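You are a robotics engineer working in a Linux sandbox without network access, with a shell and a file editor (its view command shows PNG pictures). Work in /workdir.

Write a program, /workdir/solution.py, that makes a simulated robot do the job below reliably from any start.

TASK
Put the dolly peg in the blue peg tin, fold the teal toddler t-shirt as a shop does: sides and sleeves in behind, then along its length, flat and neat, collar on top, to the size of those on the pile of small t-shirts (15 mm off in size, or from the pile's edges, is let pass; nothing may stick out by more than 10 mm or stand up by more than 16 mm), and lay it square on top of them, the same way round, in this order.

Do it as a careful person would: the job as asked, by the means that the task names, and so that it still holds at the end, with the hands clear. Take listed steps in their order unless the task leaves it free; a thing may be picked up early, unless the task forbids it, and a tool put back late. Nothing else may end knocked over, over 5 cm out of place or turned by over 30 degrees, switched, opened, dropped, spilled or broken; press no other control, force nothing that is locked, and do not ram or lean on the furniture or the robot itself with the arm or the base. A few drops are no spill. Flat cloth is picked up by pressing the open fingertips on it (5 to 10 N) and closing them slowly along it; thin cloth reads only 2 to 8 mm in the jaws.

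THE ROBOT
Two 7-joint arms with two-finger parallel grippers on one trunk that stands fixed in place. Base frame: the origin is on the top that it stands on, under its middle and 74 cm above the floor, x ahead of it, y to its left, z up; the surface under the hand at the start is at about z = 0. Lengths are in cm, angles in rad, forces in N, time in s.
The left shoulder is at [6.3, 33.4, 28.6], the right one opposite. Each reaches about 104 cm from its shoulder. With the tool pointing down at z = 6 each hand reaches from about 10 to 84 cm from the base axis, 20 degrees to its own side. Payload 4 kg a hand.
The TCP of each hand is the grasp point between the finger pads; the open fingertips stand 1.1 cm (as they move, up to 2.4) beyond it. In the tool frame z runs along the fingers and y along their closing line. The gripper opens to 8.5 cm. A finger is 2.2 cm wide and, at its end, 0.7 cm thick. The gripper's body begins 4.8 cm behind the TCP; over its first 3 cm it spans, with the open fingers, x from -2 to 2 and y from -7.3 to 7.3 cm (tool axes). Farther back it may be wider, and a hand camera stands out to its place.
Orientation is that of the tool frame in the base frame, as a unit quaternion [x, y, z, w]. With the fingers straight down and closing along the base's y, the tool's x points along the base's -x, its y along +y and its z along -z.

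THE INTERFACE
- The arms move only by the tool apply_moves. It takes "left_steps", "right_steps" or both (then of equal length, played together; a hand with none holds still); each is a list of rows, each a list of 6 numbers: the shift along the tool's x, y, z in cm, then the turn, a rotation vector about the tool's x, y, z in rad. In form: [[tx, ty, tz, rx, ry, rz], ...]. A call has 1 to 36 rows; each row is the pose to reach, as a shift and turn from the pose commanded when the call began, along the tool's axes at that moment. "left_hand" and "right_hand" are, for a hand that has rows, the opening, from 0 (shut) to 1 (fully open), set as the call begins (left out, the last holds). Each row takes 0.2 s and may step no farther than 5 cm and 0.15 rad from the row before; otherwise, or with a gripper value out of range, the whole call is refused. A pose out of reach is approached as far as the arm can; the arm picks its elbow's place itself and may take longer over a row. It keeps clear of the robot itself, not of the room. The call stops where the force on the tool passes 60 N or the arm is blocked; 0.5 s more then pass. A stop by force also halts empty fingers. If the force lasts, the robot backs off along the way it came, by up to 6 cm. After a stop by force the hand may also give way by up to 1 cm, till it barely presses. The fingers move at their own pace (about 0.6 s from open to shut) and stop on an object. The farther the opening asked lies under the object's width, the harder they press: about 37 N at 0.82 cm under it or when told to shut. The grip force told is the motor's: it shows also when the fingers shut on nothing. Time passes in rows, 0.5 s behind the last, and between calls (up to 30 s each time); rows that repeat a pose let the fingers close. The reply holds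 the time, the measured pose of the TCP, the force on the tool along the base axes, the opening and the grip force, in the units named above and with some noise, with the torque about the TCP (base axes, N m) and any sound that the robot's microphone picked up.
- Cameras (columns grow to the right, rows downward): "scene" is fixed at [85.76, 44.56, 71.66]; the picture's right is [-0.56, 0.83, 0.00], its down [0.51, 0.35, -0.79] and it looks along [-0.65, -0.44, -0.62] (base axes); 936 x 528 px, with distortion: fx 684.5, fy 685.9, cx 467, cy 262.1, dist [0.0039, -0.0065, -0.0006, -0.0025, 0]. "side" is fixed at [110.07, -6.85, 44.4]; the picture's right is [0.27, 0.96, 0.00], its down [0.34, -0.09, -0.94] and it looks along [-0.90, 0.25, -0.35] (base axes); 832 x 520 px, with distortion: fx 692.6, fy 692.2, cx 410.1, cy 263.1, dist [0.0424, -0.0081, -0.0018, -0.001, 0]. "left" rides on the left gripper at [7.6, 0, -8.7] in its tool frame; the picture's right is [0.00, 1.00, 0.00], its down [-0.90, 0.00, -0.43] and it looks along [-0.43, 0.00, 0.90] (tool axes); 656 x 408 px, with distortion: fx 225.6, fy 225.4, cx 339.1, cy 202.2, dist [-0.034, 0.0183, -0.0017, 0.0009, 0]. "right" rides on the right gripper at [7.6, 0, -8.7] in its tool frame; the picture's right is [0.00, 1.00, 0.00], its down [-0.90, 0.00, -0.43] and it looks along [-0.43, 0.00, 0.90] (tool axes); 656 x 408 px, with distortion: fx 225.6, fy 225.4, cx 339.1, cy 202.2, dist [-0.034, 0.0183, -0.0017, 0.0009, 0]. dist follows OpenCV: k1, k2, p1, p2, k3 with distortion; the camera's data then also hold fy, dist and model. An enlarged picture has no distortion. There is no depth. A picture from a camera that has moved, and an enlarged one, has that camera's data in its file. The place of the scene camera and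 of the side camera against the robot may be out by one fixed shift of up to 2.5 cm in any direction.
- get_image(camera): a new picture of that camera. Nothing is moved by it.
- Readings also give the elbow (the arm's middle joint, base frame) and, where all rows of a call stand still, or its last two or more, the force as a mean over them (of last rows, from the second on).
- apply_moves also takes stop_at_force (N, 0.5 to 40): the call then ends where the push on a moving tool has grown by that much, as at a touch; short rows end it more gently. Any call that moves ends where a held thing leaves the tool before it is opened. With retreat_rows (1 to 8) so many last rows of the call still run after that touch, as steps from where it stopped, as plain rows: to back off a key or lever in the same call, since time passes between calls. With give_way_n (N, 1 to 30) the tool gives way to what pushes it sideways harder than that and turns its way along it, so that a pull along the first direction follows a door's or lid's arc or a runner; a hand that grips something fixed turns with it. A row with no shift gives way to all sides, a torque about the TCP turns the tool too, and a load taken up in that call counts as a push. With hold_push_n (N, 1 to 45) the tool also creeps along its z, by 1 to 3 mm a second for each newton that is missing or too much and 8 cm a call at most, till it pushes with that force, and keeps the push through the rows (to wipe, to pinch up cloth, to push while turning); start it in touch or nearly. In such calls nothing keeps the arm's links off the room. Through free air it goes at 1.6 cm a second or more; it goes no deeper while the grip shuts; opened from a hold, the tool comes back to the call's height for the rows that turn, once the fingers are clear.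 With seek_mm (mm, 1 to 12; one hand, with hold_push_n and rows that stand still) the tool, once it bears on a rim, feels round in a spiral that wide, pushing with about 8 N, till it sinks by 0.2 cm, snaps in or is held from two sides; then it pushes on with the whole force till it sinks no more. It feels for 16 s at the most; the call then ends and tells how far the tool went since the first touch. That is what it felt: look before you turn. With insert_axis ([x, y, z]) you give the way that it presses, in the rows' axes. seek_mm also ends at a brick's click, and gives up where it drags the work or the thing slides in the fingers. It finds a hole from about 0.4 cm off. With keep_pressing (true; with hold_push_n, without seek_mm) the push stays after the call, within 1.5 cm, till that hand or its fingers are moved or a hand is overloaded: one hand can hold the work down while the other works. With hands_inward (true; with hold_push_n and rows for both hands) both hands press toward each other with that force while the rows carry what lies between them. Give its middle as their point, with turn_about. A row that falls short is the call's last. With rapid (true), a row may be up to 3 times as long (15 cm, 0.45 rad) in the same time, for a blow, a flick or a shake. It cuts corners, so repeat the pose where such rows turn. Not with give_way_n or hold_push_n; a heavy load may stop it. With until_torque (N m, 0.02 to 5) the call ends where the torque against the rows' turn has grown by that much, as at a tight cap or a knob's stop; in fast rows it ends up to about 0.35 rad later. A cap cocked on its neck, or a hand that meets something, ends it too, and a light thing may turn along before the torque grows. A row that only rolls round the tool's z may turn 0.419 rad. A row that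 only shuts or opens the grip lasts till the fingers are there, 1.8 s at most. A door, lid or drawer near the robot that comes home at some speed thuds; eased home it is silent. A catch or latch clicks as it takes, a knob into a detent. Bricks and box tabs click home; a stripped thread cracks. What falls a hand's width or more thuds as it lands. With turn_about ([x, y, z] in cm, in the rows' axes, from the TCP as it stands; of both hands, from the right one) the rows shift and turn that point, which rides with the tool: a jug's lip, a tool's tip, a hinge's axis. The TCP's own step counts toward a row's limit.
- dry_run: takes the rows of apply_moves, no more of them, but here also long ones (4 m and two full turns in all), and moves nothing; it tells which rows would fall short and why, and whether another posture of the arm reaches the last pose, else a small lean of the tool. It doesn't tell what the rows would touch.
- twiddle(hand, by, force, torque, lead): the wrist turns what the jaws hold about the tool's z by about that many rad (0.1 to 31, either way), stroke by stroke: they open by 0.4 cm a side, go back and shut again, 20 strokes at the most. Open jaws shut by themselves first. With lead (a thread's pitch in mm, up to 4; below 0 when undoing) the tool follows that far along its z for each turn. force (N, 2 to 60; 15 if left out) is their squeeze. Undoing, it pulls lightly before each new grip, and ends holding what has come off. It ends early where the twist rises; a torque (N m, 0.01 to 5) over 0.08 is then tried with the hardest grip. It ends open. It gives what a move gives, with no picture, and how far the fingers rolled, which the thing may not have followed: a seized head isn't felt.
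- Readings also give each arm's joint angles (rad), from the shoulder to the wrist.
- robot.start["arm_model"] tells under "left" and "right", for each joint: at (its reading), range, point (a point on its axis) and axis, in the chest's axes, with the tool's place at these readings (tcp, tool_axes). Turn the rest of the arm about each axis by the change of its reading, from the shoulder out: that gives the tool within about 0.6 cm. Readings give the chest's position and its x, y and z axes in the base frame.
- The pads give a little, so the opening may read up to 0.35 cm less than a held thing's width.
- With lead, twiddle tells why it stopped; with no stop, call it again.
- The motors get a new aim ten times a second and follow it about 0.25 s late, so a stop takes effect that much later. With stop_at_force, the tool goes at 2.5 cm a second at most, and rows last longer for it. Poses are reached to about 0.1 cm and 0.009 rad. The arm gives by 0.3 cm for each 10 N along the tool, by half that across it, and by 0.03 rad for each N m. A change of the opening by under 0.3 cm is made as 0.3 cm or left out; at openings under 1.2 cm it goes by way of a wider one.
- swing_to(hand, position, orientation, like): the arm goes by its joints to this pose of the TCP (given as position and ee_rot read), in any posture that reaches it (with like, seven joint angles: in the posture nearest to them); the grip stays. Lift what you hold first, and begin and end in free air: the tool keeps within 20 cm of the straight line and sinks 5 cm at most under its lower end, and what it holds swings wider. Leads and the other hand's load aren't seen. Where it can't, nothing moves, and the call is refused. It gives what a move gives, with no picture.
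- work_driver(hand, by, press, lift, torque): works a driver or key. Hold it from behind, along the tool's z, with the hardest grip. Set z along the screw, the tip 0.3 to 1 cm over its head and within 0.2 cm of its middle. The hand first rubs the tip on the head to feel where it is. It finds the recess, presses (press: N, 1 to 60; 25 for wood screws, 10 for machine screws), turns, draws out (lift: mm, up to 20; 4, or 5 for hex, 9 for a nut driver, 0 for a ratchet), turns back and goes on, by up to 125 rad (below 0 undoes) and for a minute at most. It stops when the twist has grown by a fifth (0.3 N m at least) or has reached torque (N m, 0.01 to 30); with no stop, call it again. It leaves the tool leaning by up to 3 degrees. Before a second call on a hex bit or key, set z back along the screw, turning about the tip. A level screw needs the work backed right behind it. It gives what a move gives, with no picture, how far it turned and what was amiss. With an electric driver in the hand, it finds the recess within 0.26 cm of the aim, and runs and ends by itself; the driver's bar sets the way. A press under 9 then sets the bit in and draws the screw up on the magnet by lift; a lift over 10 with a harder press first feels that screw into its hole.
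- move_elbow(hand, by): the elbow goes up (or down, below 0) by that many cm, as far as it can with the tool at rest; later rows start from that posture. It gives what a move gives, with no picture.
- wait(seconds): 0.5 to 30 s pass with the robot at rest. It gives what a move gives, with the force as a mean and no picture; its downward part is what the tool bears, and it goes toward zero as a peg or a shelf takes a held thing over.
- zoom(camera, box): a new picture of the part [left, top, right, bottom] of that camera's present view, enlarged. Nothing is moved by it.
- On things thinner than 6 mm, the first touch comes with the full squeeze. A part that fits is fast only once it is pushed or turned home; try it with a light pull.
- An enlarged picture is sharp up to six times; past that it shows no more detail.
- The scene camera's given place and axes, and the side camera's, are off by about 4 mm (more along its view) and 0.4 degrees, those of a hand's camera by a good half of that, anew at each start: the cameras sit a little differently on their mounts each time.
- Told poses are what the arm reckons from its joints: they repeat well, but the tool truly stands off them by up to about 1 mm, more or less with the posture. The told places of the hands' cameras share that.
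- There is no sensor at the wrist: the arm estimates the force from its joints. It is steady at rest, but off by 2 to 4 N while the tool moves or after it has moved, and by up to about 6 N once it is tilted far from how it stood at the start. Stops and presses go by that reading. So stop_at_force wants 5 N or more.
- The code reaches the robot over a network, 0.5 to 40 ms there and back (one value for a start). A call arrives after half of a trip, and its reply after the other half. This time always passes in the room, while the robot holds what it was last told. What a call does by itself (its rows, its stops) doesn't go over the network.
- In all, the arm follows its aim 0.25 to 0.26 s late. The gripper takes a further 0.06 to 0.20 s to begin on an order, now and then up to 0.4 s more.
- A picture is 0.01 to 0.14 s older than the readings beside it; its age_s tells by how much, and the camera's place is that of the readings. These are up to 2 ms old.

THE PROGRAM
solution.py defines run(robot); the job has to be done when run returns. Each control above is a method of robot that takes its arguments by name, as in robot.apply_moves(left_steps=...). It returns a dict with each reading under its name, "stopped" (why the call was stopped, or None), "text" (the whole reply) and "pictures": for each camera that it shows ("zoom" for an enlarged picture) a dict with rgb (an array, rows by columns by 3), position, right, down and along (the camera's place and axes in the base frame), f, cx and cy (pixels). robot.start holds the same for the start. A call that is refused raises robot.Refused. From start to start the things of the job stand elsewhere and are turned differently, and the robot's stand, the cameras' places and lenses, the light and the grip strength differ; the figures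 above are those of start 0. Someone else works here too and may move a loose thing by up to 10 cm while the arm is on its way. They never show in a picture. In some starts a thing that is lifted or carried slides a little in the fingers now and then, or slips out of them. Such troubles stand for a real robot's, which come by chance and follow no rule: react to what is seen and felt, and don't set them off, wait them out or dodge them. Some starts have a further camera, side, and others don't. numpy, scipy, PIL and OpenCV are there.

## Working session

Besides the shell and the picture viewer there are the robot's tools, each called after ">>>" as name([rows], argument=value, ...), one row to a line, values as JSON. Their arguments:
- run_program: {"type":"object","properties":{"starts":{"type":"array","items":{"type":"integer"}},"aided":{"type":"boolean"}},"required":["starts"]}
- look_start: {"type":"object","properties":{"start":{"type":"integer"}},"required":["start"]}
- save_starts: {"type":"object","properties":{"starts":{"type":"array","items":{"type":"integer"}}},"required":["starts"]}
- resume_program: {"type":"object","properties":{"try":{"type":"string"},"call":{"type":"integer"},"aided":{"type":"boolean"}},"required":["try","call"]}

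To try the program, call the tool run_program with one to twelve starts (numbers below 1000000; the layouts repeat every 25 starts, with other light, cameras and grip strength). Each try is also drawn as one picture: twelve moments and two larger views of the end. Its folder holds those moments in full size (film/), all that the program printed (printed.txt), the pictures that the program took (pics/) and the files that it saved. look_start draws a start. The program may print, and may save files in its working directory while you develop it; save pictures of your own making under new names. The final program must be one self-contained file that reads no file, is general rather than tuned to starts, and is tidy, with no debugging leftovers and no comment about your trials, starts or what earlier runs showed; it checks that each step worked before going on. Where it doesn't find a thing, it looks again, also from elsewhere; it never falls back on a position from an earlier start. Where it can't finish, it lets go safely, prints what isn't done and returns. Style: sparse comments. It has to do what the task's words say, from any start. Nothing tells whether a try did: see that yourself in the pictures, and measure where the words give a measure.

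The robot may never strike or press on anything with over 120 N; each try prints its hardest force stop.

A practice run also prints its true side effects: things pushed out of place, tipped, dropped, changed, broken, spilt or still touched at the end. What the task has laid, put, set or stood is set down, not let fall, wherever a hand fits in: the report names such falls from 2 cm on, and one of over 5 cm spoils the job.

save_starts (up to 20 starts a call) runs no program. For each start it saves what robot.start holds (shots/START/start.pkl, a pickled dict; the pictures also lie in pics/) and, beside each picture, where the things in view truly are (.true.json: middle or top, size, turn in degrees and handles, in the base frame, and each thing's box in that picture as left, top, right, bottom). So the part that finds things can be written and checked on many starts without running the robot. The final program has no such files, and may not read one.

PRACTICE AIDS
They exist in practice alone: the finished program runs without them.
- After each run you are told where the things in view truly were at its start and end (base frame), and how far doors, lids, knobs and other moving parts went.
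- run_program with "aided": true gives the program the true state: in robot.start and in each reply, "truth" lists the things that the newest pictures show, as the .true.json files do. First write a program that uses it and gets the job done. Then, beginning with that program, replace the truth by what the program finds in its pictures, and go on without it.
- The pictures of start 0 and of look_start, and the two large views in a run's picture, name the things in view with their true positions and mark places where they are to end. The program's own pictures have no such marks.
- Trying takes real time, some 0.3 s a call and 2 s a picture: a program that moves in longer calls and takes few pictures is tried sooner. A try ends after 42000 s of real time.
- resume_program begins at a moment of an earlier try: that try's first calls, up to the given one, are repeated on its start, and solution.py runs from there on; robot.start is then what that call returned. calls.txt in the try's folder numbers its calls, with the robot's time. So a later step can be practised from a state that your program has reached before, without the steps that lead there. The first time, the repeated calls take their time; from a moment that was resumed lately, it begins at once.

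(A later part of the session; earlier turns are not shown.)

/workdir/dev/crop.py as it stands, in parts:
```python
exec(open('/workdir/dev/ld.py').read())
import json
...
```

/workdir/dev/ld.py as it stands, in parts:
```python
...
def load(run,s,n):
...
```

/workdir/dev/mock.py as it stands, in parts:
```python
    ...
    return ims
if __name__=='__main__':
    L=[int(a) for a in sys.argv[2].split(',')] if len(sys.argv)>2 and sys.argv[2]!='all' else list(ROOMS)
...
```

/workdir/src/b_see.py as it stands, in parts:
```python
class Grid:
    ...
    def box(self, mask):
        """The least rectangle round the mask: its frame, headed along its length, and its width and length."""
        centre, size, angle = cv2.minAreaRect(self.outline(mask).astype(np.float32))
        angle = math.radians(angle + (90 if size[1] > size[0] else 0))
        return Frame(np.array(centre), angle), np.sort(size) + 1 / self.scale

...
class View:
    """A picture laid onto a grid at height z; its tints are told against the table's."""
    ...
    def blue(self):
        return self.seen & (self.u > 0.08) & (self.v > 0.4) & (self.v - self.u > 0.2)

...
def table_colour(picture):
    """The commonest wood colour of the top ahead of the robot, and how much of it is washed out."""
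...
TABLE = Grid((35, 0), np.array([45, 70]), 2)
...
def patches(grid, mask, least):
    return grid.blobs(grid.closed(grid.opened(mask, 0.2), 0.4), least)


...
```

```bash
cd /workdir && cat src/g_fold.py src/h_run.py src/z_dbg.py src/e9.py
```

```text
Move = namedtuple("Move", "poses hands cost stage frame")
CORNERS, OUTS = np.array([HEM, CUFF]), np.array([HEM_OUT, CUFF_OUT])
SIDE_RIMS, SIDE_IN = np.array([(14.45, -16.7), (21.45, 8.5)]), unit(left_of(CUFF - HEM))
KITE = np.array([(2, 1), (9, -22), (9, -36), (3, -46), (-3, -46), (-9, -36), (-9, -22), (-2, 1)])
BOTH, LENGTH = np.array([-1, 1]), np.ptp(PATTERN[:, 1])
ON_PILE = ("stacked", "pressed")
TIP_INSET, EDGE_INSET, GRIP_X = 1.4, 0.6, 6.8
PACKET_INSET, PACKET_JAWS = 1.8, 5.0
# How far the cloth comes to lie beyond the fingers, and how much the packet grows on its way.
FIRST_LEAD, SIDE_LEAD, HEM_LEAD, PACKET_LEAD, GROWTH = 2.5, 2.0, 2.0, 4.8, np.array([0.9, 1.4])
TOLERANCE, THICKNESS = 1.5, 3.1


def hold_tips(tips):
    return Hold(np.array([tip.point - TIP_INSET * tip.out for tip in tips]), np.array([heading(tip.out) for tip in tips]))


def hold_rim(points, inward, inset=EDGE_INSET):
    """The hold with the jaws across the cloth's rim."""
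    return Hold(points + inset * inward, heading(left_of(inward)))


def hold_corners(cloth, tips):
    """The hold at the ends of the rim that runs between two corners."""
    a, b = (tip.point for tip in tips)
    inward = unit(left_of(b - a))
    inward *= np.sign(dot(inward, cloth.middle - a))
    return hold_rim(np.array([cloth.rim(p + 1.8 * unit(q - p), inward) for p, q in ((a, b), (b, a))]), inward)


def hold_side(frames, side):
    return hold_rim(frames.place(SIDE_RIMS * (side, 1)), frames.way([SIDE_IN * (side, 1)]))


def side_crease(side, offset):
    return Crease(math.pi * (side < 0), offset)


def both_ways(frames, half, y):
    """The ends of a level hold in the frames, in either order."""
    return np.array([frames.place([(-k * half, y), (k * half, y)]) for k in BOTH])


class ShirtWork:
    """Spreads, folds and stacks the shirt, with a look at it before each move."""

    def __init__(self, worker, tin, shots):
        self.worker, self.room, self.planner, self.tin = worker, worker.room, worker.planner, tin
        self.catalogue = Catalogue()
        seen = [mask for mask in (find_shirt(worker.view(shot, TABLE, 1.0)) for shot in shots) if mask is not None]
        self.place = TABLE.middle(max(seen, key=np.sum)) if seen else STATIONS[2]
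        self.pile = worker.locate("pile", find_pile)[0]
        self.size = self.pile.size + (0.7, 1.1)
        self.width, self.length = self.size - GROWTH
        self.stage, self.angle = "heap", 0.0

    def run(self):
        """Starts afresh from whatever turns out badly, and grows less strict as the rounds go by."""
        for slack in np.interp(np.arange(110), (0, 30, 80, 100), (1.25, TOLERANCE - 0.05, TOLERANCE, 3)):
            cloth = self.see()
            block = cloth.block(self.angle)
            log('        slack', fm(slack, 2), 'flaws', fm([self.flaw(block, z) for z in (self.size, self.size - GROWTH, (self.width, LENGTH))]), 'offset', fm(self.offset(cloth, block)))  # DEV
            if self.stage == "pressed" and (miss := max(self.flaw(block, self.size), self.offset(cloth, block))) < slack:
                if miss > TOLERANCE:
                    break
                return
            if self.stage == "stacked" and max(self.flaw(block, self.size), self.offset(cloth, block)) < slack + 0.5:
                self.tin.put_back()
                self.stage = "pressed" if self.press_flat() < THICKNESS + slack - 1.25 else "heap"
            elif self.stage in ("packet", *ON_PILE) and self.flaw(block, self.size - GROWTH * (self.stage == "packet")) < slack:
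                self.stack(cloth, block)
            elif self.stage in ("strip", "packet") and self.flaw(block, (self.width, LENGTH)) < slack:
                self.fold_length(cloth, block)
            elif not self.tin.set_aside():
                self.open_or_fold(cloth)
        raise Trouble("the t-shirt would not lie neatly enough")

    def see(self):
        places = [self.place] + list(STATIONS)
        for tries in range(7):
            if not places:
                break
            over = places.pop(0)
            shot = self.worker.look(over)
            self.room.follow(self.worker.view(shot, TABLE, 3.2))
            z = Room.LOW + 1.0 if self.stage in ON_PILE else {"heap": 1.0, "packet": 1.2}.get(self.stage, 0.5)
            mask = find_shirt(self.worker.view(shot, TABLE, z))
            if mask is None:
                continue
            centre, radius = cv2.minEnclosingCircle(TABLE.outline(mask).astype(np.float32))
            self.place = np.array(centre)
            if norm(self.place - over) + radius > 29 and tries < 4:
                places.insert(0, self.place)
                continue
            view = self.worker.closeup(shot, self.place, radius + 3, z, self.stage not in ("strip", "packet", *ON_PILE))
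            if (mask := find_shirt(view)) is not None:
                return Cloth(view, mask)
        raise Trouble("the t-shirt is not found")

    def flaw(self, block, size):
        """How far the block is from being a clean rectangle of that size."""
        return max(np.abs(block.size - size).max(), 1.4 * block.ragged)

    def offset(self, cloth, block):
        """How far the block is from the pile's edges, going by where the pile was and by what shows of it."""
        corners = self.pile.frame.local(block.frame.place(rectangle(block.size)))
        shows = cloth.field[cloth.red & (TABLE.sample(self.room.inside, cloth.places, 0) > 1)]
        return max(np.abs(corners - rectangle(self.size)).max(), -shows.min(initial=0) - 1.5)

    def strain(self, keys):
        return self.planner.strain(self.room.stood_on(keys))

    def outlook(self, keys):
        """The cost of a later move."""
        return self.strain(keys) + self.room.footing(keys[1][..., :2])

    def moves(self, stage, keys, frames, middle, costs=0.0):
        """The safe moves through the keys; frames and middle tell where each would leave the shirt."""
        places, angles = frames.place([middle]).reshape(-1, 2), np.ravel(frames.angle)
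        return [Move(r.poses, r.hands, r.cost, stage, Frame(places[r.index % len(angles)], angles[r.index % len(angles)]))
                for r in self.planner.routes(self.room.stood_on(leaving(keys)), costs)]

    def lays(self, stage, hold, outlines, keys, later, middle):
        """The moves that lay the shirt where there is room for it; keys and later costs are functions of its frames."""
        if self.strain(pinching(hold)) > 30:
            log('        out of reach', stage, fm(hold.points), fm(self.strain(pinching(hold))))  # DEV
            return []
        frames, costs = self.planner.placements(outlines, lambda f: np.atleast_2d(self.strain(keys(f))).min(0) + later(f))
        self.parts = frames, costs, np.atleast_2d(self.strain(keys(frames))).min(0), later(frames)  # DEV
        return self.moves(stage, keys(frames), frames, middle, costs)

    def make(self, moves, opening=JAWS):
        """Makes the cheapest move that the arms can follow; False if there is none."""
        move, done = self.worker.handle(sorted(moves, key=lambda move: move.cost), opening)
        if done:
            self.stage, (self.place, self.angle) = move.stage, move.frame
        return move is not None

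    def open_or_fold(self, cloth):
        lie = cloth.lie(self.catalogue)
        if lie.misfit < 1.2 and cloth.area > 620:
            if self.stage in ("side", "strip") and self.is_half_folded(cloth, lie) and self.make(self.fold_side(cloth, lie)):
                return
            if self.spread(cloth, lie):
                return
        tips = cloth.tips()
        if self.stage == "kite" and tips:
            ends = [max(tips, key=lambda tip: tip.merit + 0.4 * end * dot(tip.point, along(self.angle))) for end in BOTH]
            span = norm(ends[0].point - ends[1].point)
            if span > 39.5 and self.make(self.hang(hold_tips(ends), span - 2 * TIP_INSET + 0.5, "hung")):
                return
            tips = ends[:1] + tips
        else:
            trail = -along(self.angle) * (0.08 if self.stage in ("hung", "cuffs") else 0)
            tips.sort(key=lambda tip: self.planner.chance.normal(0, 0.25) - tip.merit - dot(tip.point, trail))
        if not any(self.make(self.take_tip(hold_tips([tip]))) for tip in tips):
            raise Trouble("no corner of the t-shirt is in reach")

    def take_tip(self, hold):
        """Hangs the shirt from one corner and lays it out, so that its tail is the corner farthest from that."""
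        return self.lays("kite", hold, [(KITE, 1), (rectangle((6, DRAG)) - (0, 46 + DRAG / 2), 0.3)],
                         lambda f: laying(hold, f.centre, along(f.angle), 46),
                         lambda f: self.outlook(pinching(Hold(f.place([(0, 0), (0, -42)]), f.angle))), (0, -21))

    def hang(self, hold, span, stage):
        """Hangs the shirt from two far corners and lays it out, which leaves one crease between them."""
        def later(frames):
            if stage == "cuffs":
                return self.outlook(pinching(hold_rim(frames.place([(-12.7, -28), (12.7, -28)]), along(frames.angle))))
            cuffs = [Hold(frames.place([(k * half, 0), (-k * 12, -25)]), frames.angle + [math.pi / 2, -k * 0.6]) for k in BOTH]
            return np.mean([self.outlook(pinching(both)) for both in cuffs], 0)

        half = span / 2
        outline = np.array([(half + 1, 1), (half, -6), (15, -12), (14, -28), (-14, -28), (-15, -12), (-half, -6), (-half - 1, 1)])
        return self.lays(stage, hold, [(outline, 1), (rectangle((26, DRAG)) - (0, 28 + DRAG / 2), 0.2)],
                         lambda f: laying(hold, both_ways(f, half, 0), along(f.angle), 29), later, (0, -10))

    def side_tips(self, cloth, lie, side):
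        places = lie.place(CORNERS * (side, 1))
        outs = unit(places - lie.place((CORNERS - 2 * OUTS) * (side, 1)))
        return [cloth.tip(out, place, 4) for out, place in zip(outs, places)]

    def span(self, lie, hold):
        """How far apart the hands may go without straining any layer that they hold."""
        a, b = (lie.under(point) for point in hold.points)
        return norm(a[:, None] - b).min()

    def spread(self, cloth, lie):
        """Hangs the shirt from two free corners that have its crease fall open."""
        tips = {side: self.side_tips(cloth, lie, side) for side in BOTH}
        miss = {side: norm([tip.point for tip in tips[side]] - lie.place(CORNERS * (side, 1))) for side in BOTH}
        cover = {side: np.array([lie.covered(p) for p in CORNERS * (side, 1)]) for side in BOTH}
        creased, fall = lie.crease is not NO_CREASE, along(lie.crease.angle)
        log('        corners miss', fm(list(miss.values())), 'cover', fm(list(cover.values())), 'creased', creased)  # DEV
        free = [side for side in BOTH if cover[side][0] < -1 and miss[side][0] < 3.5]
        holds = {side: hold_corners(cloth, tips[side]) for side in free
                 if cover[side][1] < 1 and (not creased or dot(fall, SIDE_IN * (side, 1)) > 0.6)}
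        leads = {side: -side if cloth.print_area > 12 else side for side in BOTH}
        clean = [side for side in holds if miss[side].max() < 2 and lie.misfit < 0.7]
        if self.make([move for side in clean for move in self.first_fold(holds[side], leads[side])]):
            return True
        if self.make([move for side in holds for move in self.take_side(holds[side], self.span(lie, holds[side]), leads[side])]):
            return True
        if len(free) == 2 and (not creased or fall[1] > -0.3):
            hem = hold_corners(cloth, [tips[side][0] for side in BOTH])
            if self.make(self.take_hem(hem, self.span(lie, hem))):
                return True
        cuffs = hold_tips([tips[side][1] for side in BOTH])
        return (max(cover[side][1] for side in BOTH) < 2 and self.stage != "cuffs"
                and self.make(self.hang(cuffs, self.span(lie, cuffs), "cuffs")))

    def open_lays(self, hold, keys):
        def later(frames):
            sides = np.sort([self.outlook(pinching(hold_side(frames, side))) for side in BOTH], 0)
            return sides[0] + 0.2 * np.minimum(sides[1], 25)

        return self.lays("open", hold, [(np.clip(PATTERN, (-HEM[0], -99), (HEM[0], 99)), 0.7), (PATTERN, 0.3)], keys, later, (0, 0))

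    def take_hem(self, hold, span):
        """Hangs the shirt from its hem and lays it out."""
        return self.open_lays(hold, lambda f: laying(hold, both_ways(f, span / 2, HEM[1] + 1.5), -along(f.angle), 39, LAY_PITCH))

    def take_side(self, hold, span, lead):
        """Hangs the shirt from a hem corner and a cuff, and lays it face down with that side on the lead."""
        held = (SIDE_RIMS[0] + EDGE_INSET * SIDE_IN + np.outer((0, span), unit(CUFF - HEM))) * (lead, 1)
        return self.open_lays(hold, lambda f: laying(hold, f.place(held), -f.way([SIDE_IN * (lead, 1)]), 42, LAY_PITCH))

    def first_fold(self, hold, lead):
        """Lays the shirt face down by one side, and folds that side in without letting go."""
        def keys(frames):
            laid = laying(hold, frames.place(held), -frames.way([SIDE_IN * (lead, 1)]), 42)
            return folding(laid, frames.place(side_crease(lead, self.width / 2 + FIRST_LEAD / 2).mirrored(held)), 1.4)

        def later(frames):
            hem, waist = (frames.place([(-GRIP_X, y), (GRIP_X, y)]) for y in (HEM[1], 0))
            return (self.outlook(self.side_fold(hold_side(frames, -lead), frames, side_crease(-lead, self.width / 2)))
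                    + self.strain(self.length_fold(hem, frames, PATTERN[:, 1].max()))
                    + self.strain(self.onto_pile(waist, frames, True)))

        held, half = (SIDE_RIMS + EDGE_INSET * SIDE_IN) * (lead, 1), self.width / 2
        outlines = [(np.clip(PATTERN, (-half, -99), (half, 99)), 6), (np.minimum(PATTERN, (-half, 99)) * (lead, 1), 0.7),
                    (np.maximum(PATTERN, (half, -99)) * (lead, 1), 0.3), (np.array([(-14, 3), (-23, 4), (-27, 11), (-14, 15)]) * (lead, 1), 0.15)]
        return self.lays("side", hold, outlines, keys, later, (-4 * lead, 0))

    def is_half_folded(self, cloth, lie):
        return (lie.misfit < 0.5 and cloth.print_area < 8 and abs(math.sin(lie.crease.angle)) < 0.08
                and abs(lie.crease.offset - self.width / 2) < 1.5)

    def side_fold(self, hold, frame, crease):
        ends = crease._replace(offset=crease.offset + SIDE_LEAD / 2).mirrored(frame.local(hold.points))
        return folding(pinching(hold), frame.place(ends), 1.4)

    def fold_side(self, cloth, lie):
        hold = hold_corners(cloth, self.side_tips(cloth, lie, -int(np.sign(math.cos(lie.crease.angle)))))
        crease = Crease(lie.crease.angle + math.pi, self.width - lie.crease.offset)
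        return self.moves("strip", self.side_fold(hold, lie.frame, crease), lie.frame, (0, 0))

    def length_fold(self, rims, frame, top):
        hold = hold_rim(rims, along(frame.angle))
        ends = Crease(math.pi / 2, top - self.length - HEM_LEAD / 2).mirrored(frame.local(hold.points))
        return folding(pinching(hold), frame.place(ends), 2.0)

    def foot(self, cloth, block):
        """Two points on the rim at the block's foot."""
        places = block.frame.place([(side * GRIP_X, -block.size[1] / 2) for side in BOTH])
        return np.array([cloth.rim(place, along(block.frame.angle)) for place in places])

    def fold_length(self, cloth, block):
        """Folds the hem up to the shoulders."""
        keys = self.length_fold(self.foot(cloth, block), block.frame, block.size[1] / 2)
        if not self.make(self.moves("packet", keys, block.frame, (0, self.length / 2))):
            self.stage = "heap"

    def onto_pile(self, rims, frame, turn_over):
        ends = self.pile.frame.place([(side * GRIP_X, PACKET_LEAD - self.size[1] / 2) for side in (-BOTH if turn_over else BOTH)])
        return stacking(hold_rim(rims, along(frame.angle), PACKET_INSET), ends, -along(self.pile.frame.angle), 19, Room.LOW)

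    def stack(self, cloth, block):
        """Takes the packet by its fold, so that both halves are held, and lays it collar up on the pile."""
        if self.stage == "packet":
            self.pile = self.worker.locate("pile", find_pile)[0]
        keys = self.onto_pile(self.foot(cloth, block), block.frame, cloth.print_area < 20)
        if not self.make(self.moves("stacked", keys, self.pile.frame, (0, 0)), PACKET_JAWS):
            self.stage = "heap"

    def press_flat(self):
        """Pats the packet wherever it stands up, and gives its thickness."""
        frame, bounds = self.pile.frame, self.pile.size / 2 - (1.5, 3.5)
        for rounds_left in range(3, -1, -1):
            grid, heights = self.worker.heights(frame.centre, 14, Room.LOW + np.arange(-1.5, 7, 0.1))
            places = frame.local(grid.all_places())
            over = np.where((np.abs(places) < self.size / 2 - 0.7).all(-1), np.nan_to_num(heights) - Room.LOW + 0.2, 0)
            over = ndimage.grey_opening(over, footprint=grid.disc(0.4))
            log('        thickness', fm(over.max()), 'median', fm(np.median(over[over > 0])))  # DEV
            keep(f'relief{rounds_left}', (grid.corner, heights, over))  # DEV
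            if over.max() < THICKNESS - 0.5 or not rounds_left:
                break
            spots = []
            while over.max() > THICKNESS - 1 and len(spots) < 8:
                spot = places[np.unravel_index(over.argmax(), over.shape)]
                over[(np.abs(places - spot) < (2.0, 3.5)).all(-1)] = 0
                spots.append(np.clip(spot, -bounds, bounds))
            self.worker.pat(frame.place(sorted(spots, key=heading)), along(frame.angle), Room.LOW - 0.2)
        return over.max()


def run(robot):
    worker, tin = Worker(robot), None
    undone = ["the peg is not in the tin", "the t-shirt is not neatly folded on the pile"]
    try:
        shots = worker.survey()
        peg = PegWork(worker)
        peg.run(shots)
        del undone[0]
        tin = TinWork(peg)
        ShirtWork(worker, tin, shots).run()
        print("The peg is in the tin and the t-shirt lies folded on the pile.")
    except (Trouble, robot.Refused) as trouble:
        worker.give_up()
        if tin:
            with contextlib.suppress(Trouble, robot.Refused):
                tin.put_back()
            undone += ["the tin is not back in its place"] * tin.aside
        print(f"Not finished ({trouble}): {'; '.join(undone)}.")
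import time,os,re,pickle
T0=time.time()
def dev_model():
    return pickle.load(open('/workdir/shots/0/start.pkl','rb'))
def log(*a):
    with open('log.txt','a') as f: print(*a,file=f)
def startno():
    m=re.search(r'start(\d+)',os.getcwd()); return int(m.group(1)) if m else -1
def tru(b):
    return {t['name']:t for t in b.last.get('truth') or []}
def tee(b):
    return tru(b).get('teal toddler t-shirt')
def show(b,tag):
    L=b.last; t=tee(b)
    s=f"[{time.time()-T0:5.0f}r {L['time']:5.1f}s] {tag} {'STOP ' if L['stopped'] else ''}"
    for h in SIDES:
        s+=f" | {h[0]} {[round(v,1) for v in L[h+'_position']]} w{L[h+'_width']} g{L[h+'_gripper_force']} F{L[h+'_ft_force']}"
    if t: s+=f"\n        tee {t['own_corners']} neck {t['neck']} top {t['top_z']} open {t['lies_open']}".replace(', ',',')
    extra=[l for l in L['text'].split('\n') if not re.match(r'(time|left_|right_|chest|left joints|right joints)',l)]
    extra=[l[:200] for l in extra if 'as much as was asked' not in l]
    if extra: s+='\n        '+' / '.join(extra)
    log(s)
def snap(b,*cams):
    for c in cams or ('scene','side'):
        try: b.picture(c)
        except b.robot.Refused: pass
def keep(name,obj):
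    pickle.dump(obj,open(name+'.pkl','wb'))
VARIANTS={}
LIMIT=(11,5400)
def fm(a,n=1): return np.round(np.asarray(a,float),n).tolist()
def instrument():
    G=globals(); G.update(VARIANTS.get(startno(),{})); log('variant',VARIANTS.get(startno()))
    S={'top':0,'ops':0}
    go,swing,can=Bot.go,Bot.swing,Bot.can
    def go2(self,paths,*a,**k):
        ok=go(self,paths,*a,**k)
        if not ok: show(self,'   GO CUT')
        return ok
    def swing2(self,s,q):
        ok=swing(self,s,q)
        if not ok or self.last['time']>25: log('   swing',s,fm(q),ok)
        return ok
    def can2(self,paths):
        ok=can(self,paths)
        if not ok: log('   CANNOT',self.verdict[:400].replace('\n',' / '),{s:fm(p[-1]) for s,p in paths.items()})
        return ok
    Bot.go,Bot.swing,Bot.can=go2,swing2,can2
    pinch,carry,let_go,handle=Worker.pinch,Worker.carry,Worker.let_go,Worker.handle
    def pinch2(self,poses,opening):
        ok=pinch(self,poses,opening); show(self.bot,f' pinch {ok} '+str({s:fm(q,2) for s,q in poses.items()}))
        log('        joints',[self.bot.last[s+'_joint angles'] for s in SIDES]); return ok
    def carry2(self,paths):
        ok=carry(self,paths); show(self.bot,f' carry {ok} '+str({s:fm(p[-1],2) for s,p in paths.items()})); return ok
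    Worker.pinch,Worker.carry=pinch2,carry2
    pat=Worker.pat
    def pat2(self,places,way,floor):
        ok=pat(self,places,way,floor); t=tee(self.bot); log(f'   pat {ok} {len(places)}',t and t['top_z']); return ok
    Worker.pat=pat2
    see,make,moves,lie=ShirtWork.see,ShirtWork.make,ShirtWork.moves,Cloth.lie
    def lie2(self,c):
        if not hasattr(self,'_lie'): self._lie=lie(self,c)
        return self._lie
    Cloth.lie=lie2
    def see2(self):
        c=see(self); S['top']+=1; b=c.block(self.angle); g=c.grid; im=np.clip(c.view.rgb,0,255).astype(np.uint8)[...,::-1].copy()
        show(self.worker.bot,f'SEE {S["top"]} {self.stage}')
        msg=f'        area {c.area:.0f} print {c.print_area:.0f} block {fm(b.frame.centre)} {math.degrees(b.frame.angle):.1f} size {fm(b.size)} ragged {b.ragged:.1f}'
        t=tee(self.worker.bot)
        px=lambda p:np.round(g.cells(p)[...,::-1]).astype(np.int32)
        raw=im.copy()
        if self.stage not in('packet','stacked','pressed'):
            l=c.lie(self.catalogue); msg+=f'\n        lie {fm(l.frame.centre)} {math.degrees(l.frame.angle):.0f} crease {math.degrees(wrap(l.crease.angle)):.1f} {l.crease.offset:.1f} misfit {l.misfit:.2f}'
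            if l.misfit<1.5:
                for p in px(l.place(dense(PATTERN,1.0))): cv2.circle(im,tuple(map(int,p)),1,(0,0,255),-1)
        if self.stage in ON_PILE:
            msg+=f'\n        corners vs pile {fm(self.pile.frame.local(b.frame.place(rectangle(b.size)))-rectangle(self.size))}'
            cv2.polylines(im,[px(self.pile.frame.place(rectangle(self.size)))],True,(0,255,255),1)
        log(msg)
        cv2.imwrite(f'top{S["top"]}_{self.stage}.jpg',im,[1,92])
        keep(f'view{S["top"]}',dict(rgb=raw,corner=g.corner,scale=g.scale,mask=np.packbits(c.mask),shape=g.shape,truth=self.worker.bot.last.get('truth'),colours=self.worker.colours,colour=c.view.table_is,stage=self.stage,angle=self.angle))
        return c
    KINDS=[f'arm{i}' for i in range(5,18)]+[f'body{i}' for i in range(7,18)]+[f'own{i}' for i in range(10,18)]+[f'room{i}' for i in range(10,18)]+['near','far','wrist','out','twist','lean']
    def moves2(self,stage,keys,frames,middle,costs=0.0):
        if S['ops']>=LIMIT[0] or time.time()-T0>LIMIT[1]: raise Trouble('dev limit')
        self.planner.tried.clear(); r=moves(self,stage,keys,frames,middle,costs)
        if not r:
            f,p=min(self.planner.tried,key=lambda t:t[0].max()); i,j=np.unravel_index(f.argmax(),f.shape)
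            log(f'   NO ROUTE {stage}',fm(f.max()),'cross' if j==0 else 'LR'[(j-1)//46]+':'+KINDS[(j-1)%46],'key',i,'of',len(p),fm(p[i]))
        else: log(f'   plan {stage} {len(r)} routes cost {r[0].cost:.1f}','' if np.ndim(costs)==0 else f'best: total {self.parts[1][0]:.0f} own {self.parts[2][0]:.0f} later {self.parts[3][0]:.0f}',f'cpu {time.process_time():.0f}')
        return r
    def make2(self,ms,*a):
        if not ms: return False
        t=time.time(); log(f'MOVE {ms[0].stage}'); ok=make(self,ms,*a); S['ops']+=ok
        if not ok: log('   NO ROUTE (refused)')
        else: log(f'   -> {self.stage} angle {math.degrees(self.angle):.0f} place {fm(self.place)} took {time.time()-t:.0f}r', {k.split()[1]:(v['centre'][:2],v['yaw']) for k,v in tru(self.worker.bot).items() if k in('blue peg tin','folded red t-shirt')})
        return ok
    ShirtWork.see,ShirtWork.make,ShirtWork.moves=see2,make2,moves2
    pmove,pin,loc=PegWork.move,PegWork.in_tin,Worker.locate
    def pmove2(self,peg):
        log('peg seen',fm(peg.centre),round(math.degrees(peg.angle)),'true',tru(self.bot).get('dolly peg')); ok=pmove(self,peg); show(self.bot,f'peg move {ok}'); return ok
    def pin2(self):
        ok=pin(self); log('in tin',ok); return ok
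    def loc2(self,name,finder):
        r=loc(self,name,finder); t=tru(self.bot).get({'tin':'blue peg tin','pile':'folded red t-shirt'}[name]) or {}
        log(f'{name} {fm(r[0].frame.centre,2)} {math.degrees(r[0].frame.angle):.1f} {fm(r[0].size)} true {t.get("centre")} {t.get("yaw")} {t.get("size")}'); return r
    PegWork.move,PegWork.in_tin,Worker.locate=pmove2,pin2,loc2
run0=run
def run(robot):
    instrument()
    try: run0(robot)
    except Exception:
        import traceback; log(traceback.format_exc()); print('CRASH')
    log('end',round(time.time()-T0))
```

```bash
cd /workdir && cat dev/ld.py; for s in 502 512 518 524; do echo == $s; head -c 1800 runs/036_start$s/log.txt; ls runs/036_start$s/pics | head -20 | tr '\n' ' '; done; ls runs | grep 036
```

```text
import sys,os,pickle,time,glob,re; sys.path.insert(0,'/workdir'); sys.path.insert(0,'/workdir/dev')
exec(''.join(open(f).read() for f in sorted(glob.glob('/workdir/src/[a-y]_*.py'))))
np.set_printoptions(precision=2,suppress=True,linewidth=170)
KINDS=[f'arm{i}' for i in range(5,18)]+[f'body{i}' for i in range(7,18)]+[f'own{i}' for i in range(10,18)]+[f'room{i}' for i in range(10,18)]+['reach','twist']
def kind(j): return 'cross' if j==0 else 'LR'[(j-1)//42]+':'+KINDS[(j-1)%42]
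def load(run,s,n):
    d=pickle.load(open(f'/workdir/runs/{run}_start{s}/view{n}.pkl','rb'))
    g=Grid((0,0),1,d['scale']); g.corner=d['corner']; g.shape=d['shape']
    v=View.__new__(View); v.grid=g; v.rgb=d['rgb'][...,::-1].astype(np.float32); v.seen=v.rgb.sum(-1)>0
    t=d.get('colour') or min(d['colours'].values(),key=lambda c:c[2]); soft=cv2.GaussianBlur(v.rgb,(0,0),1.0); u,w=tints(soft)
    v.u,v.v,v.light=u-t[0],w-t[1],soft[...,1]/t[2]; v.clipped=soft[...,0]>247
    m=np.unpackbits(d['mask'])[:g.shape[0]*g.shape[1]].reshape(g.shape)>0
    c=Cloth(v,m); c.d=d; c.tee=([x for x in d['truth'] or [] if x['name'].startswith('teal')]+[None])[0]; return c
== 502
variant None
   CANNOT left hand would fall short: row 16 (row 16: the arm would meet the robot's body; short by 1.6 cm and 0.035 rad; no clear posture reaches the last pose from here) {'left': [-2.8, 1.2, 35.8, 1.3, -0.0, -0.2], 'right': [46.0, -51.0, 26.0, 2.7, 0.0, 0.0]}
   CANNOT left hand would fall short: row 15, 16 (row 15: the arm would meet the robot's body; short by 0.5 cm and 0.017 rad; no clear posture reaches the last pose from here) {'left': [-2.8, 1.2, 35.8, 1.3, -0.0, -0.2], 'right': [46.0, -51.0, 26.0, 2.7, 0.0, 0.0]}
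   CANNOT left hand would fall short: row 16 (row 16: the arm would meet the robot's body; short by 1.3 cm and 0.035 rad; no clear posture reaches the last pose from here) {'left': [-2.8, 1.2, 35.8, 1.3, -0.0, -0.2], 'right': [46.0, -51.0, 26.0, 2.7, 0.0, 0.0]}
   CANNOT left hand would fall short: row 16 (row 16: the arm would meet the robot's body; short by 1.7 cm and 0.035 rad; no clear posture reaches the last pose from here) {'left': [-2.8, 1.2, 35.8, 1.3, -0.0, -0.2], 'right': [46.0, -51.0, 26.0, 2.7, 0.0, 0.0]}
   CANNOT left hand would fall short: row 16 (row 16: the arm would meet the robot's body; short by 2.5 cm and 0.052 rad; no clear posture reaches the last pose from here) {'left': [-2.8, 1.2, 35.8, 1.3, -0.0, -0.2], 'right': [46.0, -51.0, 26.0, 2.7, 0.0, 0.0]}
   CANNOT left hand would fall short: row 16 (row 16: the arm would meet the robot's body; short by 1.3 cm and 0.035 rad; no clear posture reaches the last pose from here) {'left': [-2.8, 1.2, 35.8, 1.3, -0.0, -0.2], 'right': [46.0, -51.0, 26.0, 2.7, 0.0, 0.0]}
tin [58.95, -25.02] 107.7 [8.3, 15.2] true [59.0, -24.9, 1.8] -72.0 [15.0, 8.0, 3.5]
peg seen [44.8, -16.9] 248 true {'name': 'dolly peg', 'centre': [44.8, -16.9, 0.8], 'size': [9.0, 1.4, 1.5], 'yaw': -115.0, 't000_left.json 000_left.png 000_right.json 000_right.png 000_scene.json 000_scene.png 000_side.json 000_side.png 005_left.json 005_left.png 006_right.json 006_right.png 009_left.json 009_left.png 022_right.json 022_right.png 026_right.json 026_right.png 027_zoom.json 027_zoom.png == 512
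variant None
tin [59.98, -29.62] 64.8 [8.4, 15.5] true [59.9, -29.5, 1.8] -115.0 [15.0, 8.0, 3.5]
peg seen [47.3, -39.7] 292 true {'name': 'dolly peg', 'centre': [47.3, -39.7, 0.8], 'size': [9.0, 1.4, 1.5], 'yaw': -67.0, 'tilt': 0, 'foot_top_z': [0.0, 1.5]}
[   57r  41.0s] peg move False  | l [45.9, 51.1, 28.4] w8.51 g0.1 F[-0.7, 0.2, -0.1] | r [41.2, -38.9, 35.1] w8.51 g0.0 F[0.7, -0.9, -1.3]
        tee [[30.9,-9.2,0.2],[39.3,-12.7,1.5],[46.7,-11.5,1.1],[32.5,4.0,0.1]] neck [50.1,-4.8,1.5] top 6.0 open 0.24
   swing left [32.5, 27.2, 45.8, 2.9, 0.2, -0.0] True
   swing right [32.5, -27.2, 45.8, 3.4, 0.2, 0.0] True
tin [59.97, -29.57] 64.8 [8.4, 15.5] true [59.9, -29.5, 1.8] -115.0 [15.0, 8.0, 3.5]
in tin False
tin [59.96, -29.52] 64.9 [8.4, 15.5] true [59.9, -29.5, 1.8] -115.0 [15.0, 8.0, 3.5]
peg seen [47.3, -39.8] 292 true {'name': 'dolly peg', 'centre': [47.3, -39.7, 0.8], 'size': [9.0, 1.4, 1.5], 'yaw': -67.0, 'tilt': 0, 'foot_top_z': [0.0, 1.5]}
[  106r  75.6s] peg move False  | l [46.1, 51.0, 28.4] w8.51 g0.0 F[-1.0, -0.4, -1.0] | r [41.5, -38.6, 35.0] w8.51 g0.1 F[1.1, 0.5, -1.2]
        tee [[30.9,-9.2,0.2],[39.3,-12.7,1.5],[46.7,-11.5,1.1],[32.5,4.0,0.1]] neck [50.1,-4.8,1.5] top 6.0 open 0.24
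   swing left [32.5, 27.2, 45.8, 2.9, 0.2, -0.0] True
   swing right [32.5, -27.2, 45.8, 3.4, 0.2, 0.0] True
tin [59.94, -29.54] 64.8 [8.4, 15.5] true [59.9, -29.5, 1.8] -115.0 [15.0, 8.0, 3.5]
in tin False
tin [59.96, -29.54] 64.7 [8.4, 15.5] true [59.9, -29.5, 1.8] -115.0 [15.0, 8.0, 3.5]
peg seen [47.3, -39.8] 292 true {'name': 'dolly peg', 'centre': [47.3, -39.7, 0.8], 'size': [9.0, 1.4, 1.5], 'yaw': -67.0, 'tilt': 0, 'foot_top_z': [0.0, 1.5]}
[  156r 124.9s] peg move False  | l [45.9, 50.9, 28.4] w8.51 g0.0 F[-1.5, 0.5, -0.3] | r [41.3, -38.9, 35.1] w8.51 g0.0 F[0.000_left.json 000_left.png 000_right.json 000_right.png 000_scene.json 000_scene.png 000_side.json 000_side.png 005_left.json 005_left.png 006_right.json 006_right.png 009_left.json 009_left.png 013_right.json 013_right.png 017_right.json 017_right.png 018_zoom.json 018_zoom.png == 518
variant None
tin [61.08, -19.93] 64.9 [8.5, 15.5] true [60.9, -19.9, 1.8] 65.0 [15.0, 8.0, 3.5]
peg seen [42.3, -27.6] 255 true {'name': 'dolly peg', 'centre': [42.1, -27.7, 0.8], 'size': [9.0, 1.4, 1.5], 'yaw': -107.0, 'tilt': 0, 'foot_top_z': [0.0, 1.5]}
[   60r  39.1s] peg move False  | l [45.9, 51.0, 28.4] w8.53 g0.2 F[-2.1, -0.3, -2.0] | r [36.4, -28.4, 35.2] w8.53 g0.1 F[1.2, -0.7, 0.8]
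        tee [[32.8,3.5,0.2],[39.5,-2.7,1.5],[46.9,-4.0,1.1],[38.7,15.4,0.1]] neck [52.3,1.3,1.5] top 6.0 open 0.24
   swing left [32.5, 27.2, 45.8, 2.9, 0.2, -0.0] True
   swing right [32.5, -27.2, 45.8, 3.4, 0.2, 0.0] True
tin [61.12, -19.89] 65.0 [8.5, 15.5] true [60.9, -19.9, 1.8] 65.0 [15.0, 8.0, 3.5]
in tin False
tin [61.07, -19.91] 65.0 [8.4, 15.5] true [60.9, -19.9, 1.8] 65.0 [15.0, 8.0, 3.5]
peg seen [42.3, -27.6] 255 true {'name': 'dolly peg', 'centre': [42.1, -27.7, 0.8], 'size': [9.0, 1.4, 1.5], 'yaw': -107.0, 'tilt': 0, 'foot_top_z': [0.0, 1.5]}
[  105r  72.5s] peg move False  | l [46.0, 50.9, 28.3] w8.53 g0.0 F[-1.1, -1.0, -1.1] | r [36.4, -28.5, 35.1] w8.53 g0.2 F[1.0, -0.6, 0.1]
        tee [[32.8,3.5,0.2],[39.5,-2.7,1.5],[46.9,-4.0,1.1],[38.7,15.4,0.1]] neck [52.3,1.3,1.5] top 6.0 open 0.24
   swing left [32.5, 27.2, 45.8, 2.9, 0.2, -0.0] True
   swing right [32.5, -27.2, 45.8, 3.4, 0.2, 0.0] True
tin [61.09, -19.89] 64.9 [8.5, 15.5] true [60.9, -19.9, 1.8] 65.0 [15.0, 8.0, 3.5]
in tin False
tin [61.07, -19.94] 64.9 [8.4, 15.5] true [60.9, -19.9, 1.8] 65.0 [15.0, 8.0, 3.5]
peg seen [42.3, -27.7] 255 true {'name': 'dolly peg', 'centre': [42.1, -27.7, 0.8], 'size': [9.0, 1.4, 1.5], 'yaw': -107.0, 'tilt': 0, 'foot_top_z': [0.0, 1.5]}
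[  142r 105.5s] peg move False  | l [45.9, 51.1, 28.2] w8.53 g0.0 F[-2.0, 1.1, -1.2] | r [36.4, -28.6, 35.1] w8.53 g0.0 F[1.7, 0.2, 1.2]
000_left.json 000_left.png 000_right.json 000_right.png 000_scene.json 000_scene.png 000_side.json 000_side.png 005_left.json 005_left.png 006_right.json 006_right.png 009_left.json 009_left.png 013_left.json 013_left.png 017_right.json 017_right.png 018_zoom.json 018_zoom.png == 524
variant None
   CANNOT left hand would fall short: row 16 (row 16: the arm would meet the robot's body; short by 2.0 cm and 0.052 rad; no clear posture reaches the last pose from here) {'left': [-2.6, 0.8, 35.8, 1.3, -0.0, -0.2], 'right': [46.0, -51.0, 26.0, 2.7, 0.0, 0.0]}
   CANNOT left hand would fall short: row 16 (row 16: the arm would meet the robot's body; short by 2.3 cm and 0.035 rad; no clear posture reaches the last pose from here) {'left': [-2.6, 0.8, 35.8, 1.3, -0.0, -0.2], 'right': [46.0, -51.0, 26.0, 2.7, 0.0, 0.0]}
   CANNOT left hand would fall short: row 16 (row 16: the arm would meet the robot's body; short by 1.8 cm and 0.052 rad; no clear posture reaches the last pose from here) {'left': [-2.6, 0.8, 35.8, 1.3, -0.0, -0.2], 'right': [46.0, -51.0, 26.0, 2.7, 0.0, 0.0]}
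   swing right [46.0, -51.0, 26.0, 2.7, 0.0, 0.0] True
   CANNOT left hand would fall short: row 16 (row 16: the arm would meet the robot's body; short by 2.0 cm and 0.052 rad; no clear posture reaches the last pose from here) {'left': [-2.6, 0.8, 35.8, 1.3, -0.0, -0.2], 'right': [46.0, -51.0, 26.0, 2.7, 0.0, 0.0]}
   CANNOT left hand would fall short: row 16 (row 16: the arm would meet the robot's body; short by 2.8 cm and 0.07 rad; no clear posture reaches the last pose from here) {'left': [-2.6, 0.8, 35.8, 1.3, -0.0, -0.2], 'right': [46.0, -51.0, 26.0, 2.7, 0.0, 0.0]}
   CANNOT left hand would fall short: row 16 (row 16: the arm would meet the robot's body; short by 2.0 cm and 0.052 rad; no clear posture reaches the last pose from here) {'left': [-2.6, 0.8, 35.8, 1.3, -0.0, -0.2], 'right': [46.0, -51.0, 26.0, 2.7, 0.0, 0.0]}
   CANNOT left hand would fall short: row 16 (row 16: the arm would meet the robot's body; short by 1.6 cm and 0.035 rad; no clear posture reaches the last pose 000_left.json 000_left.png 000_right.json 000_right.png 000_scene.json 000_scene.png 000_side.json 000_side.png 005_left.json 005_left.png 006_right.json 006_right.png 009_left.json 009_left.png 022_right.json 022_right.png 026_left.json 026_left.png 038_right.json 038_right.png 036_start502
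036_start509
036_start512
036_start518
036_start521
036_start522
036_start524
036_start527
036_start534
036_start537
036_start543
036_start546
```

```bash
cd /workdir && cat > dev/tinchk.py <<'E'
exec(open('/workdir/dev/ld.py').read())
import json
from PIL import Image
def pic(f):
    d=json.load(open(f[:-4]+'.json')); d={k:(np.array(v) if isinstance(v,list) else v) for k,v in d.items()}
    d['rgb']=np.array(Image.open(f).convert('RGB')); return d
if __name__=='__main__':
    ims=[]
    for f in sys.argv[1:]:
        p=pic('/workdir/runs/'+f+'.png'); col,w=table_colour(p); v=View(p,TABLE,1.5,col)
        im=np.clip(v.rgb,0,255).astype(np.uint8).copy()
        m=v.blue(); im2=im.copy(); im2[m]=(255,0,255)
        for k in patches(TABLE,m,20):
            fr,sz=TABLE.box(k); print(f,fr.centre,sz,'u',np.percentile(v.u[k],[10,50,90]),'v',np.percentile(v.v[k],[10,50,90]),'light',np.percentile(v.light[k],[10,50,90]),'col',np.array(col),round(w,2))
        ims.append(np.hstack([im,im2]))
    cv2.imwrite('/workdir/v/s.png',cv2.resize(np.vstack(ims)[...,::-1],None,fx=2,fy=2))
E
cat runs/036_start502/pics/005_left.json | head -c 600; echo; python3 dev/tinchk.py 036_start502/pics/005_left 036_start502/pics/006_right 036_start502/pics/009_left 036_start512/pics/013_right
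```

```text
{"position": [38.04, 26.03, 57.91], "right": [-0.2122, -0.9772, -0.0045], "down": [-0.9405, 0.2029, 0.2725], "along": [-0.2654, 0.0621, -0.9622], "f": 225.6, "cx": 339.1, "cy": 202.2, "fy": 225.4, "dist": [-0.034, 0.0183, -0.0017, 0.0009, 0], "model": "radial", "age_s": 0.111}
036_start502/pics/005_left [-4.25 -4.25] [ 6.5 11.5] u [0.21 0.28 0.32] v [0.45 0.53 0.55] light [0.32 0.37 0.41] col [ -0.25  -0.4  128.94] 0.0
036_start502/pics/006_right [ 59.28 -25.08] [ 9.83 16.  ] u [0.27 0.38 0.52] v [0.56 0.68 0.79] light [0.49 0.59 0.7 ] col [ -0.24  -0.41 180.94] 0.0
036_start502/pics/006_right [-4.   4.5] [ 6. 12.] u [0.23 0.28 0.31] v [0.46 0.51 0.53] light [0.37 0.45 0.54] col [ -0.24  -0.41 180.94] 0.0
036_start502/pics/009_left [ 58.55 -23.15] [ 9.04 12.83] u [0.27 0.45 0.48] v [0.55 0.72 0.76] light [0.46 0.53 0.62] col [ -0.24  -0.4  120.53] 0.0
036_start512/pics/013_right [0.   7.25] [20.  21.5] u [0.2  0.22 0.29] v [0.47 0.52 0.56] light [0.39 0.46 0.58] col [ -0.26  -0.47 146.56] 0.0
036_start512/pics/013_right [ 32.85 -29.11] [12.09 26.2 ] u [0.2  0.21 0.24] v [0.41 0.42 0.45] light [0.34 0.43 0.45] col [ -0.26  -0.47 146.56] 0.0
036_start512/pics/013_right [ 62.8  -26.15] [ 8.77 12.57] u [0.21 0.32 0.5 ] v [0.43 0.62 0.81] light [0.39 0.5  0.73] col [ -0.26  -0.47 146.56] 0.0
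036_start512/pics/013_right [ 10.42 -55.5 ] [ 6.69 19.05] u [0.25 0.25 0.25] v [0.45 0.45 0.46] light [1.55 1.57 1.59] col [ -0.26  -0.47 146.56] 0.0
036_start512/pics/013_right [ 39.3  -65.57] [ 7.4  15.13] u [0.21 0.22 0.23] v [0.42 0.43 0.44] light [0.31 0.36 0.38] col [ -0.26  -0.47 146.56] 0.0
036_start512/pics/013_right [ 53.15 -57.46] [ 6.68 12.25] u [0.21 0.22 0.22] v [0.42 0.43 0.43] light [0.4 0.4 0.4] col [ -0.26  -0.47 146.56] 0.0
036_start512/pics/013_right [ 51.51 -46.37] [ 6.61 11.41] u [0.2  0.21 0.22] v [0.41 0.42 0.42] light [0.39 0.4  0.4 ] col [ -0.26  -0.47 146.56] 0.0
036_start512/pics/013_right [ 23.25 -66.  ] [7.5 8. ] u [0.22 0.23 0.24] v [0.43 0.43 0.44] light [0.36 0.38 0.38] col [ -0.26  -0.47 146.56] 0.0
036_start512/pics/013_right [ 62.03 -53.75] [5.24 8.48] u [0.21 0.22 0.24] v [0.42 0.43 0.45] light [0.32 0.4  0.41] col [ -0.26  -0.47 146.56] 0.0
```

```bash
cd /workdir && python3 dev/tinchk.py 035_start482/pics/079_right 035_start482/pics/087_right 035_start495/pics/079_right 035_start495/pics/111_right; grep -n "^tin\|tin down" runs/035_start482/log.txt runs/035_start495/log.txt | cut -c1-260
```

```text
035_start482/pics/079_right [19.33 36.13] [ 8.82 15.75] u [0.09 0.21 0.29] v [0.26 0.52 0.59] light [0.52 0.68 0.89] col [ -0.21  -0.37 137.29] 0.0
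035_start482/pics/079_right [-3.04 -9.46] [10.97 14.79] u [0.2  0.26 0.29] v [0.44 0.49 0.51] light [0.39 0.49 0.57] col [ -0.21  -0.37 137.29] 0.0
035_start482/pics/087_right [19.33 36.13] [ 8.54 15.75] u [0.09 0.21 0.3 ] v [0.25 0.52 0.59] light [0.53 0.68 0.91] col [ -0.21  -0.36 153.5 ] 0.0
035_start482/pics/087_right [-3.01 -9.47] [10.54 14.44] u [0.2  0.26 0.29] v [0.44 0.49 0.5 ] light [0.4  0.49 0.55] col [ -0.21  -0.36 153.5 ] 0.0
035_start495/pics/079_right [ -0.75 -14.5 ] [18.5 27. ] u [0.19 0.23 0.3 ] v [0.46 0.51 0.55] light [0.37 0.45 0.54] col [ -0.27  -0.43 134.82] 0.0
035_start495/pics/079_right [ 0.22 21.02] [ 8.87 16.19] u [0.1  0.22 0.29] v [0.3  0.54 0.61] light [0.52 0.64 0.85] col [ -0.27  -0.43 134.82] 0.0
035_start495/pics/079_right [ 64.95 -32.22] [ 3.12 11.99] u [0.19 0.2  0.22] v [0.4  0.42 0.44] light [0.18 0.2  0.22] col [ -0.27  -0.43 134.82] 0.0
035_start495/pics/111_right [ -1.   -14.75] [18.  26.5] u [0.19 0.23 0.3 ] v [0.46 0.51 0.55] light [0.36 0.44 0.54] col [ -0.27  -0.43 129.31] 0.0
035_start495/pics/111_right [ 0.22 20.99] [ 8.85 16.04] u [0.1  0.23 0.29] v [0.3  0.55 0.61] light [0.52 0.64 0.85] col [ -0.27  -0.43 129.31] 0.0
035_start495/pics/111_right [ 66.38 -36.38] [6.86 7.22] u [0.19 0.21 0.23] v [0.41 0.42 0.44] light [0.14 0.21 0.22] col [ -0.27  -0.43 129.31] 0.0
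runs/035_start482/log.txt:2:tin [43.33, 9.69] 127.9 [8.0, 15.0] true [43.5, 9.6, 1.8] -52.0 [15.0, 8.0, 3.5]
runs/035_start482/log.txt:8:tin [43.34, 9.64] 128.0 [8.0, 15.0] true [43.5, 9.6, 1.8] -52.0 [15.0, 8.0, 3.5]
runs/035_start482/log.txt:17:tin [43.32, 9.69] 128.0 [8.0, 15.0] true [43.5, 9.6, 1.8] -52.0 [15.0, 8.0, 3.5]
runs/035_start482/log.txt:22:[  117r  95.0s] tin down {'name': 'blue peg tin', 'centre': [19.5, 36.2, 1.8], 'size': [15.0, 8.0, 3.5], 'yaw': -56.0, 'tilt': 0, 'foot_top_z': [0.0, 3.5]}  | l [46.0, 51.0, 28.5] w8.47 g0.0 F[0.6, 0.6, 0.7] | r [22.9, 37.9, 4.6] w
runs/035_start495/log.txt:2:tin [41.94, 18.75] 0.0 [8.0, 14.9] true [42.1, 18.6, 1.8] 180.0 [15.0, 8.0, 3.5]
runs/035_start495/log.txt:8:tin [41.94, 18.81] 180.0 [7.9, 14.9] true [42.1, 18.6, 1.8] 180.0 [15.0, 8.0, 3.5]
runs/035_start495/log.txt:17:tin [41.94, 18.75] 180.0 [8.0, 14.9] true [42.1, 18.6, 1.8] 180.0 [15.0, 8.0, 3.5]
runs/035_start495/log.txt:22:[  122r  94.3s] tin down {'name': 'blue peg tin', 'centre': [0.3, 21.0, 1.8], 'size': [15.0, 8.0, 3.5], 'yaw': 151.0, 'tilt': 0, 'foot_top_z': [0.0, 3.5]}  | l [45.8, 51.0, 28.5] w8.51 g0.0 F[1.1, 0.1, 2.2] | r [-1.6, 17.7, 4.8] w0
```

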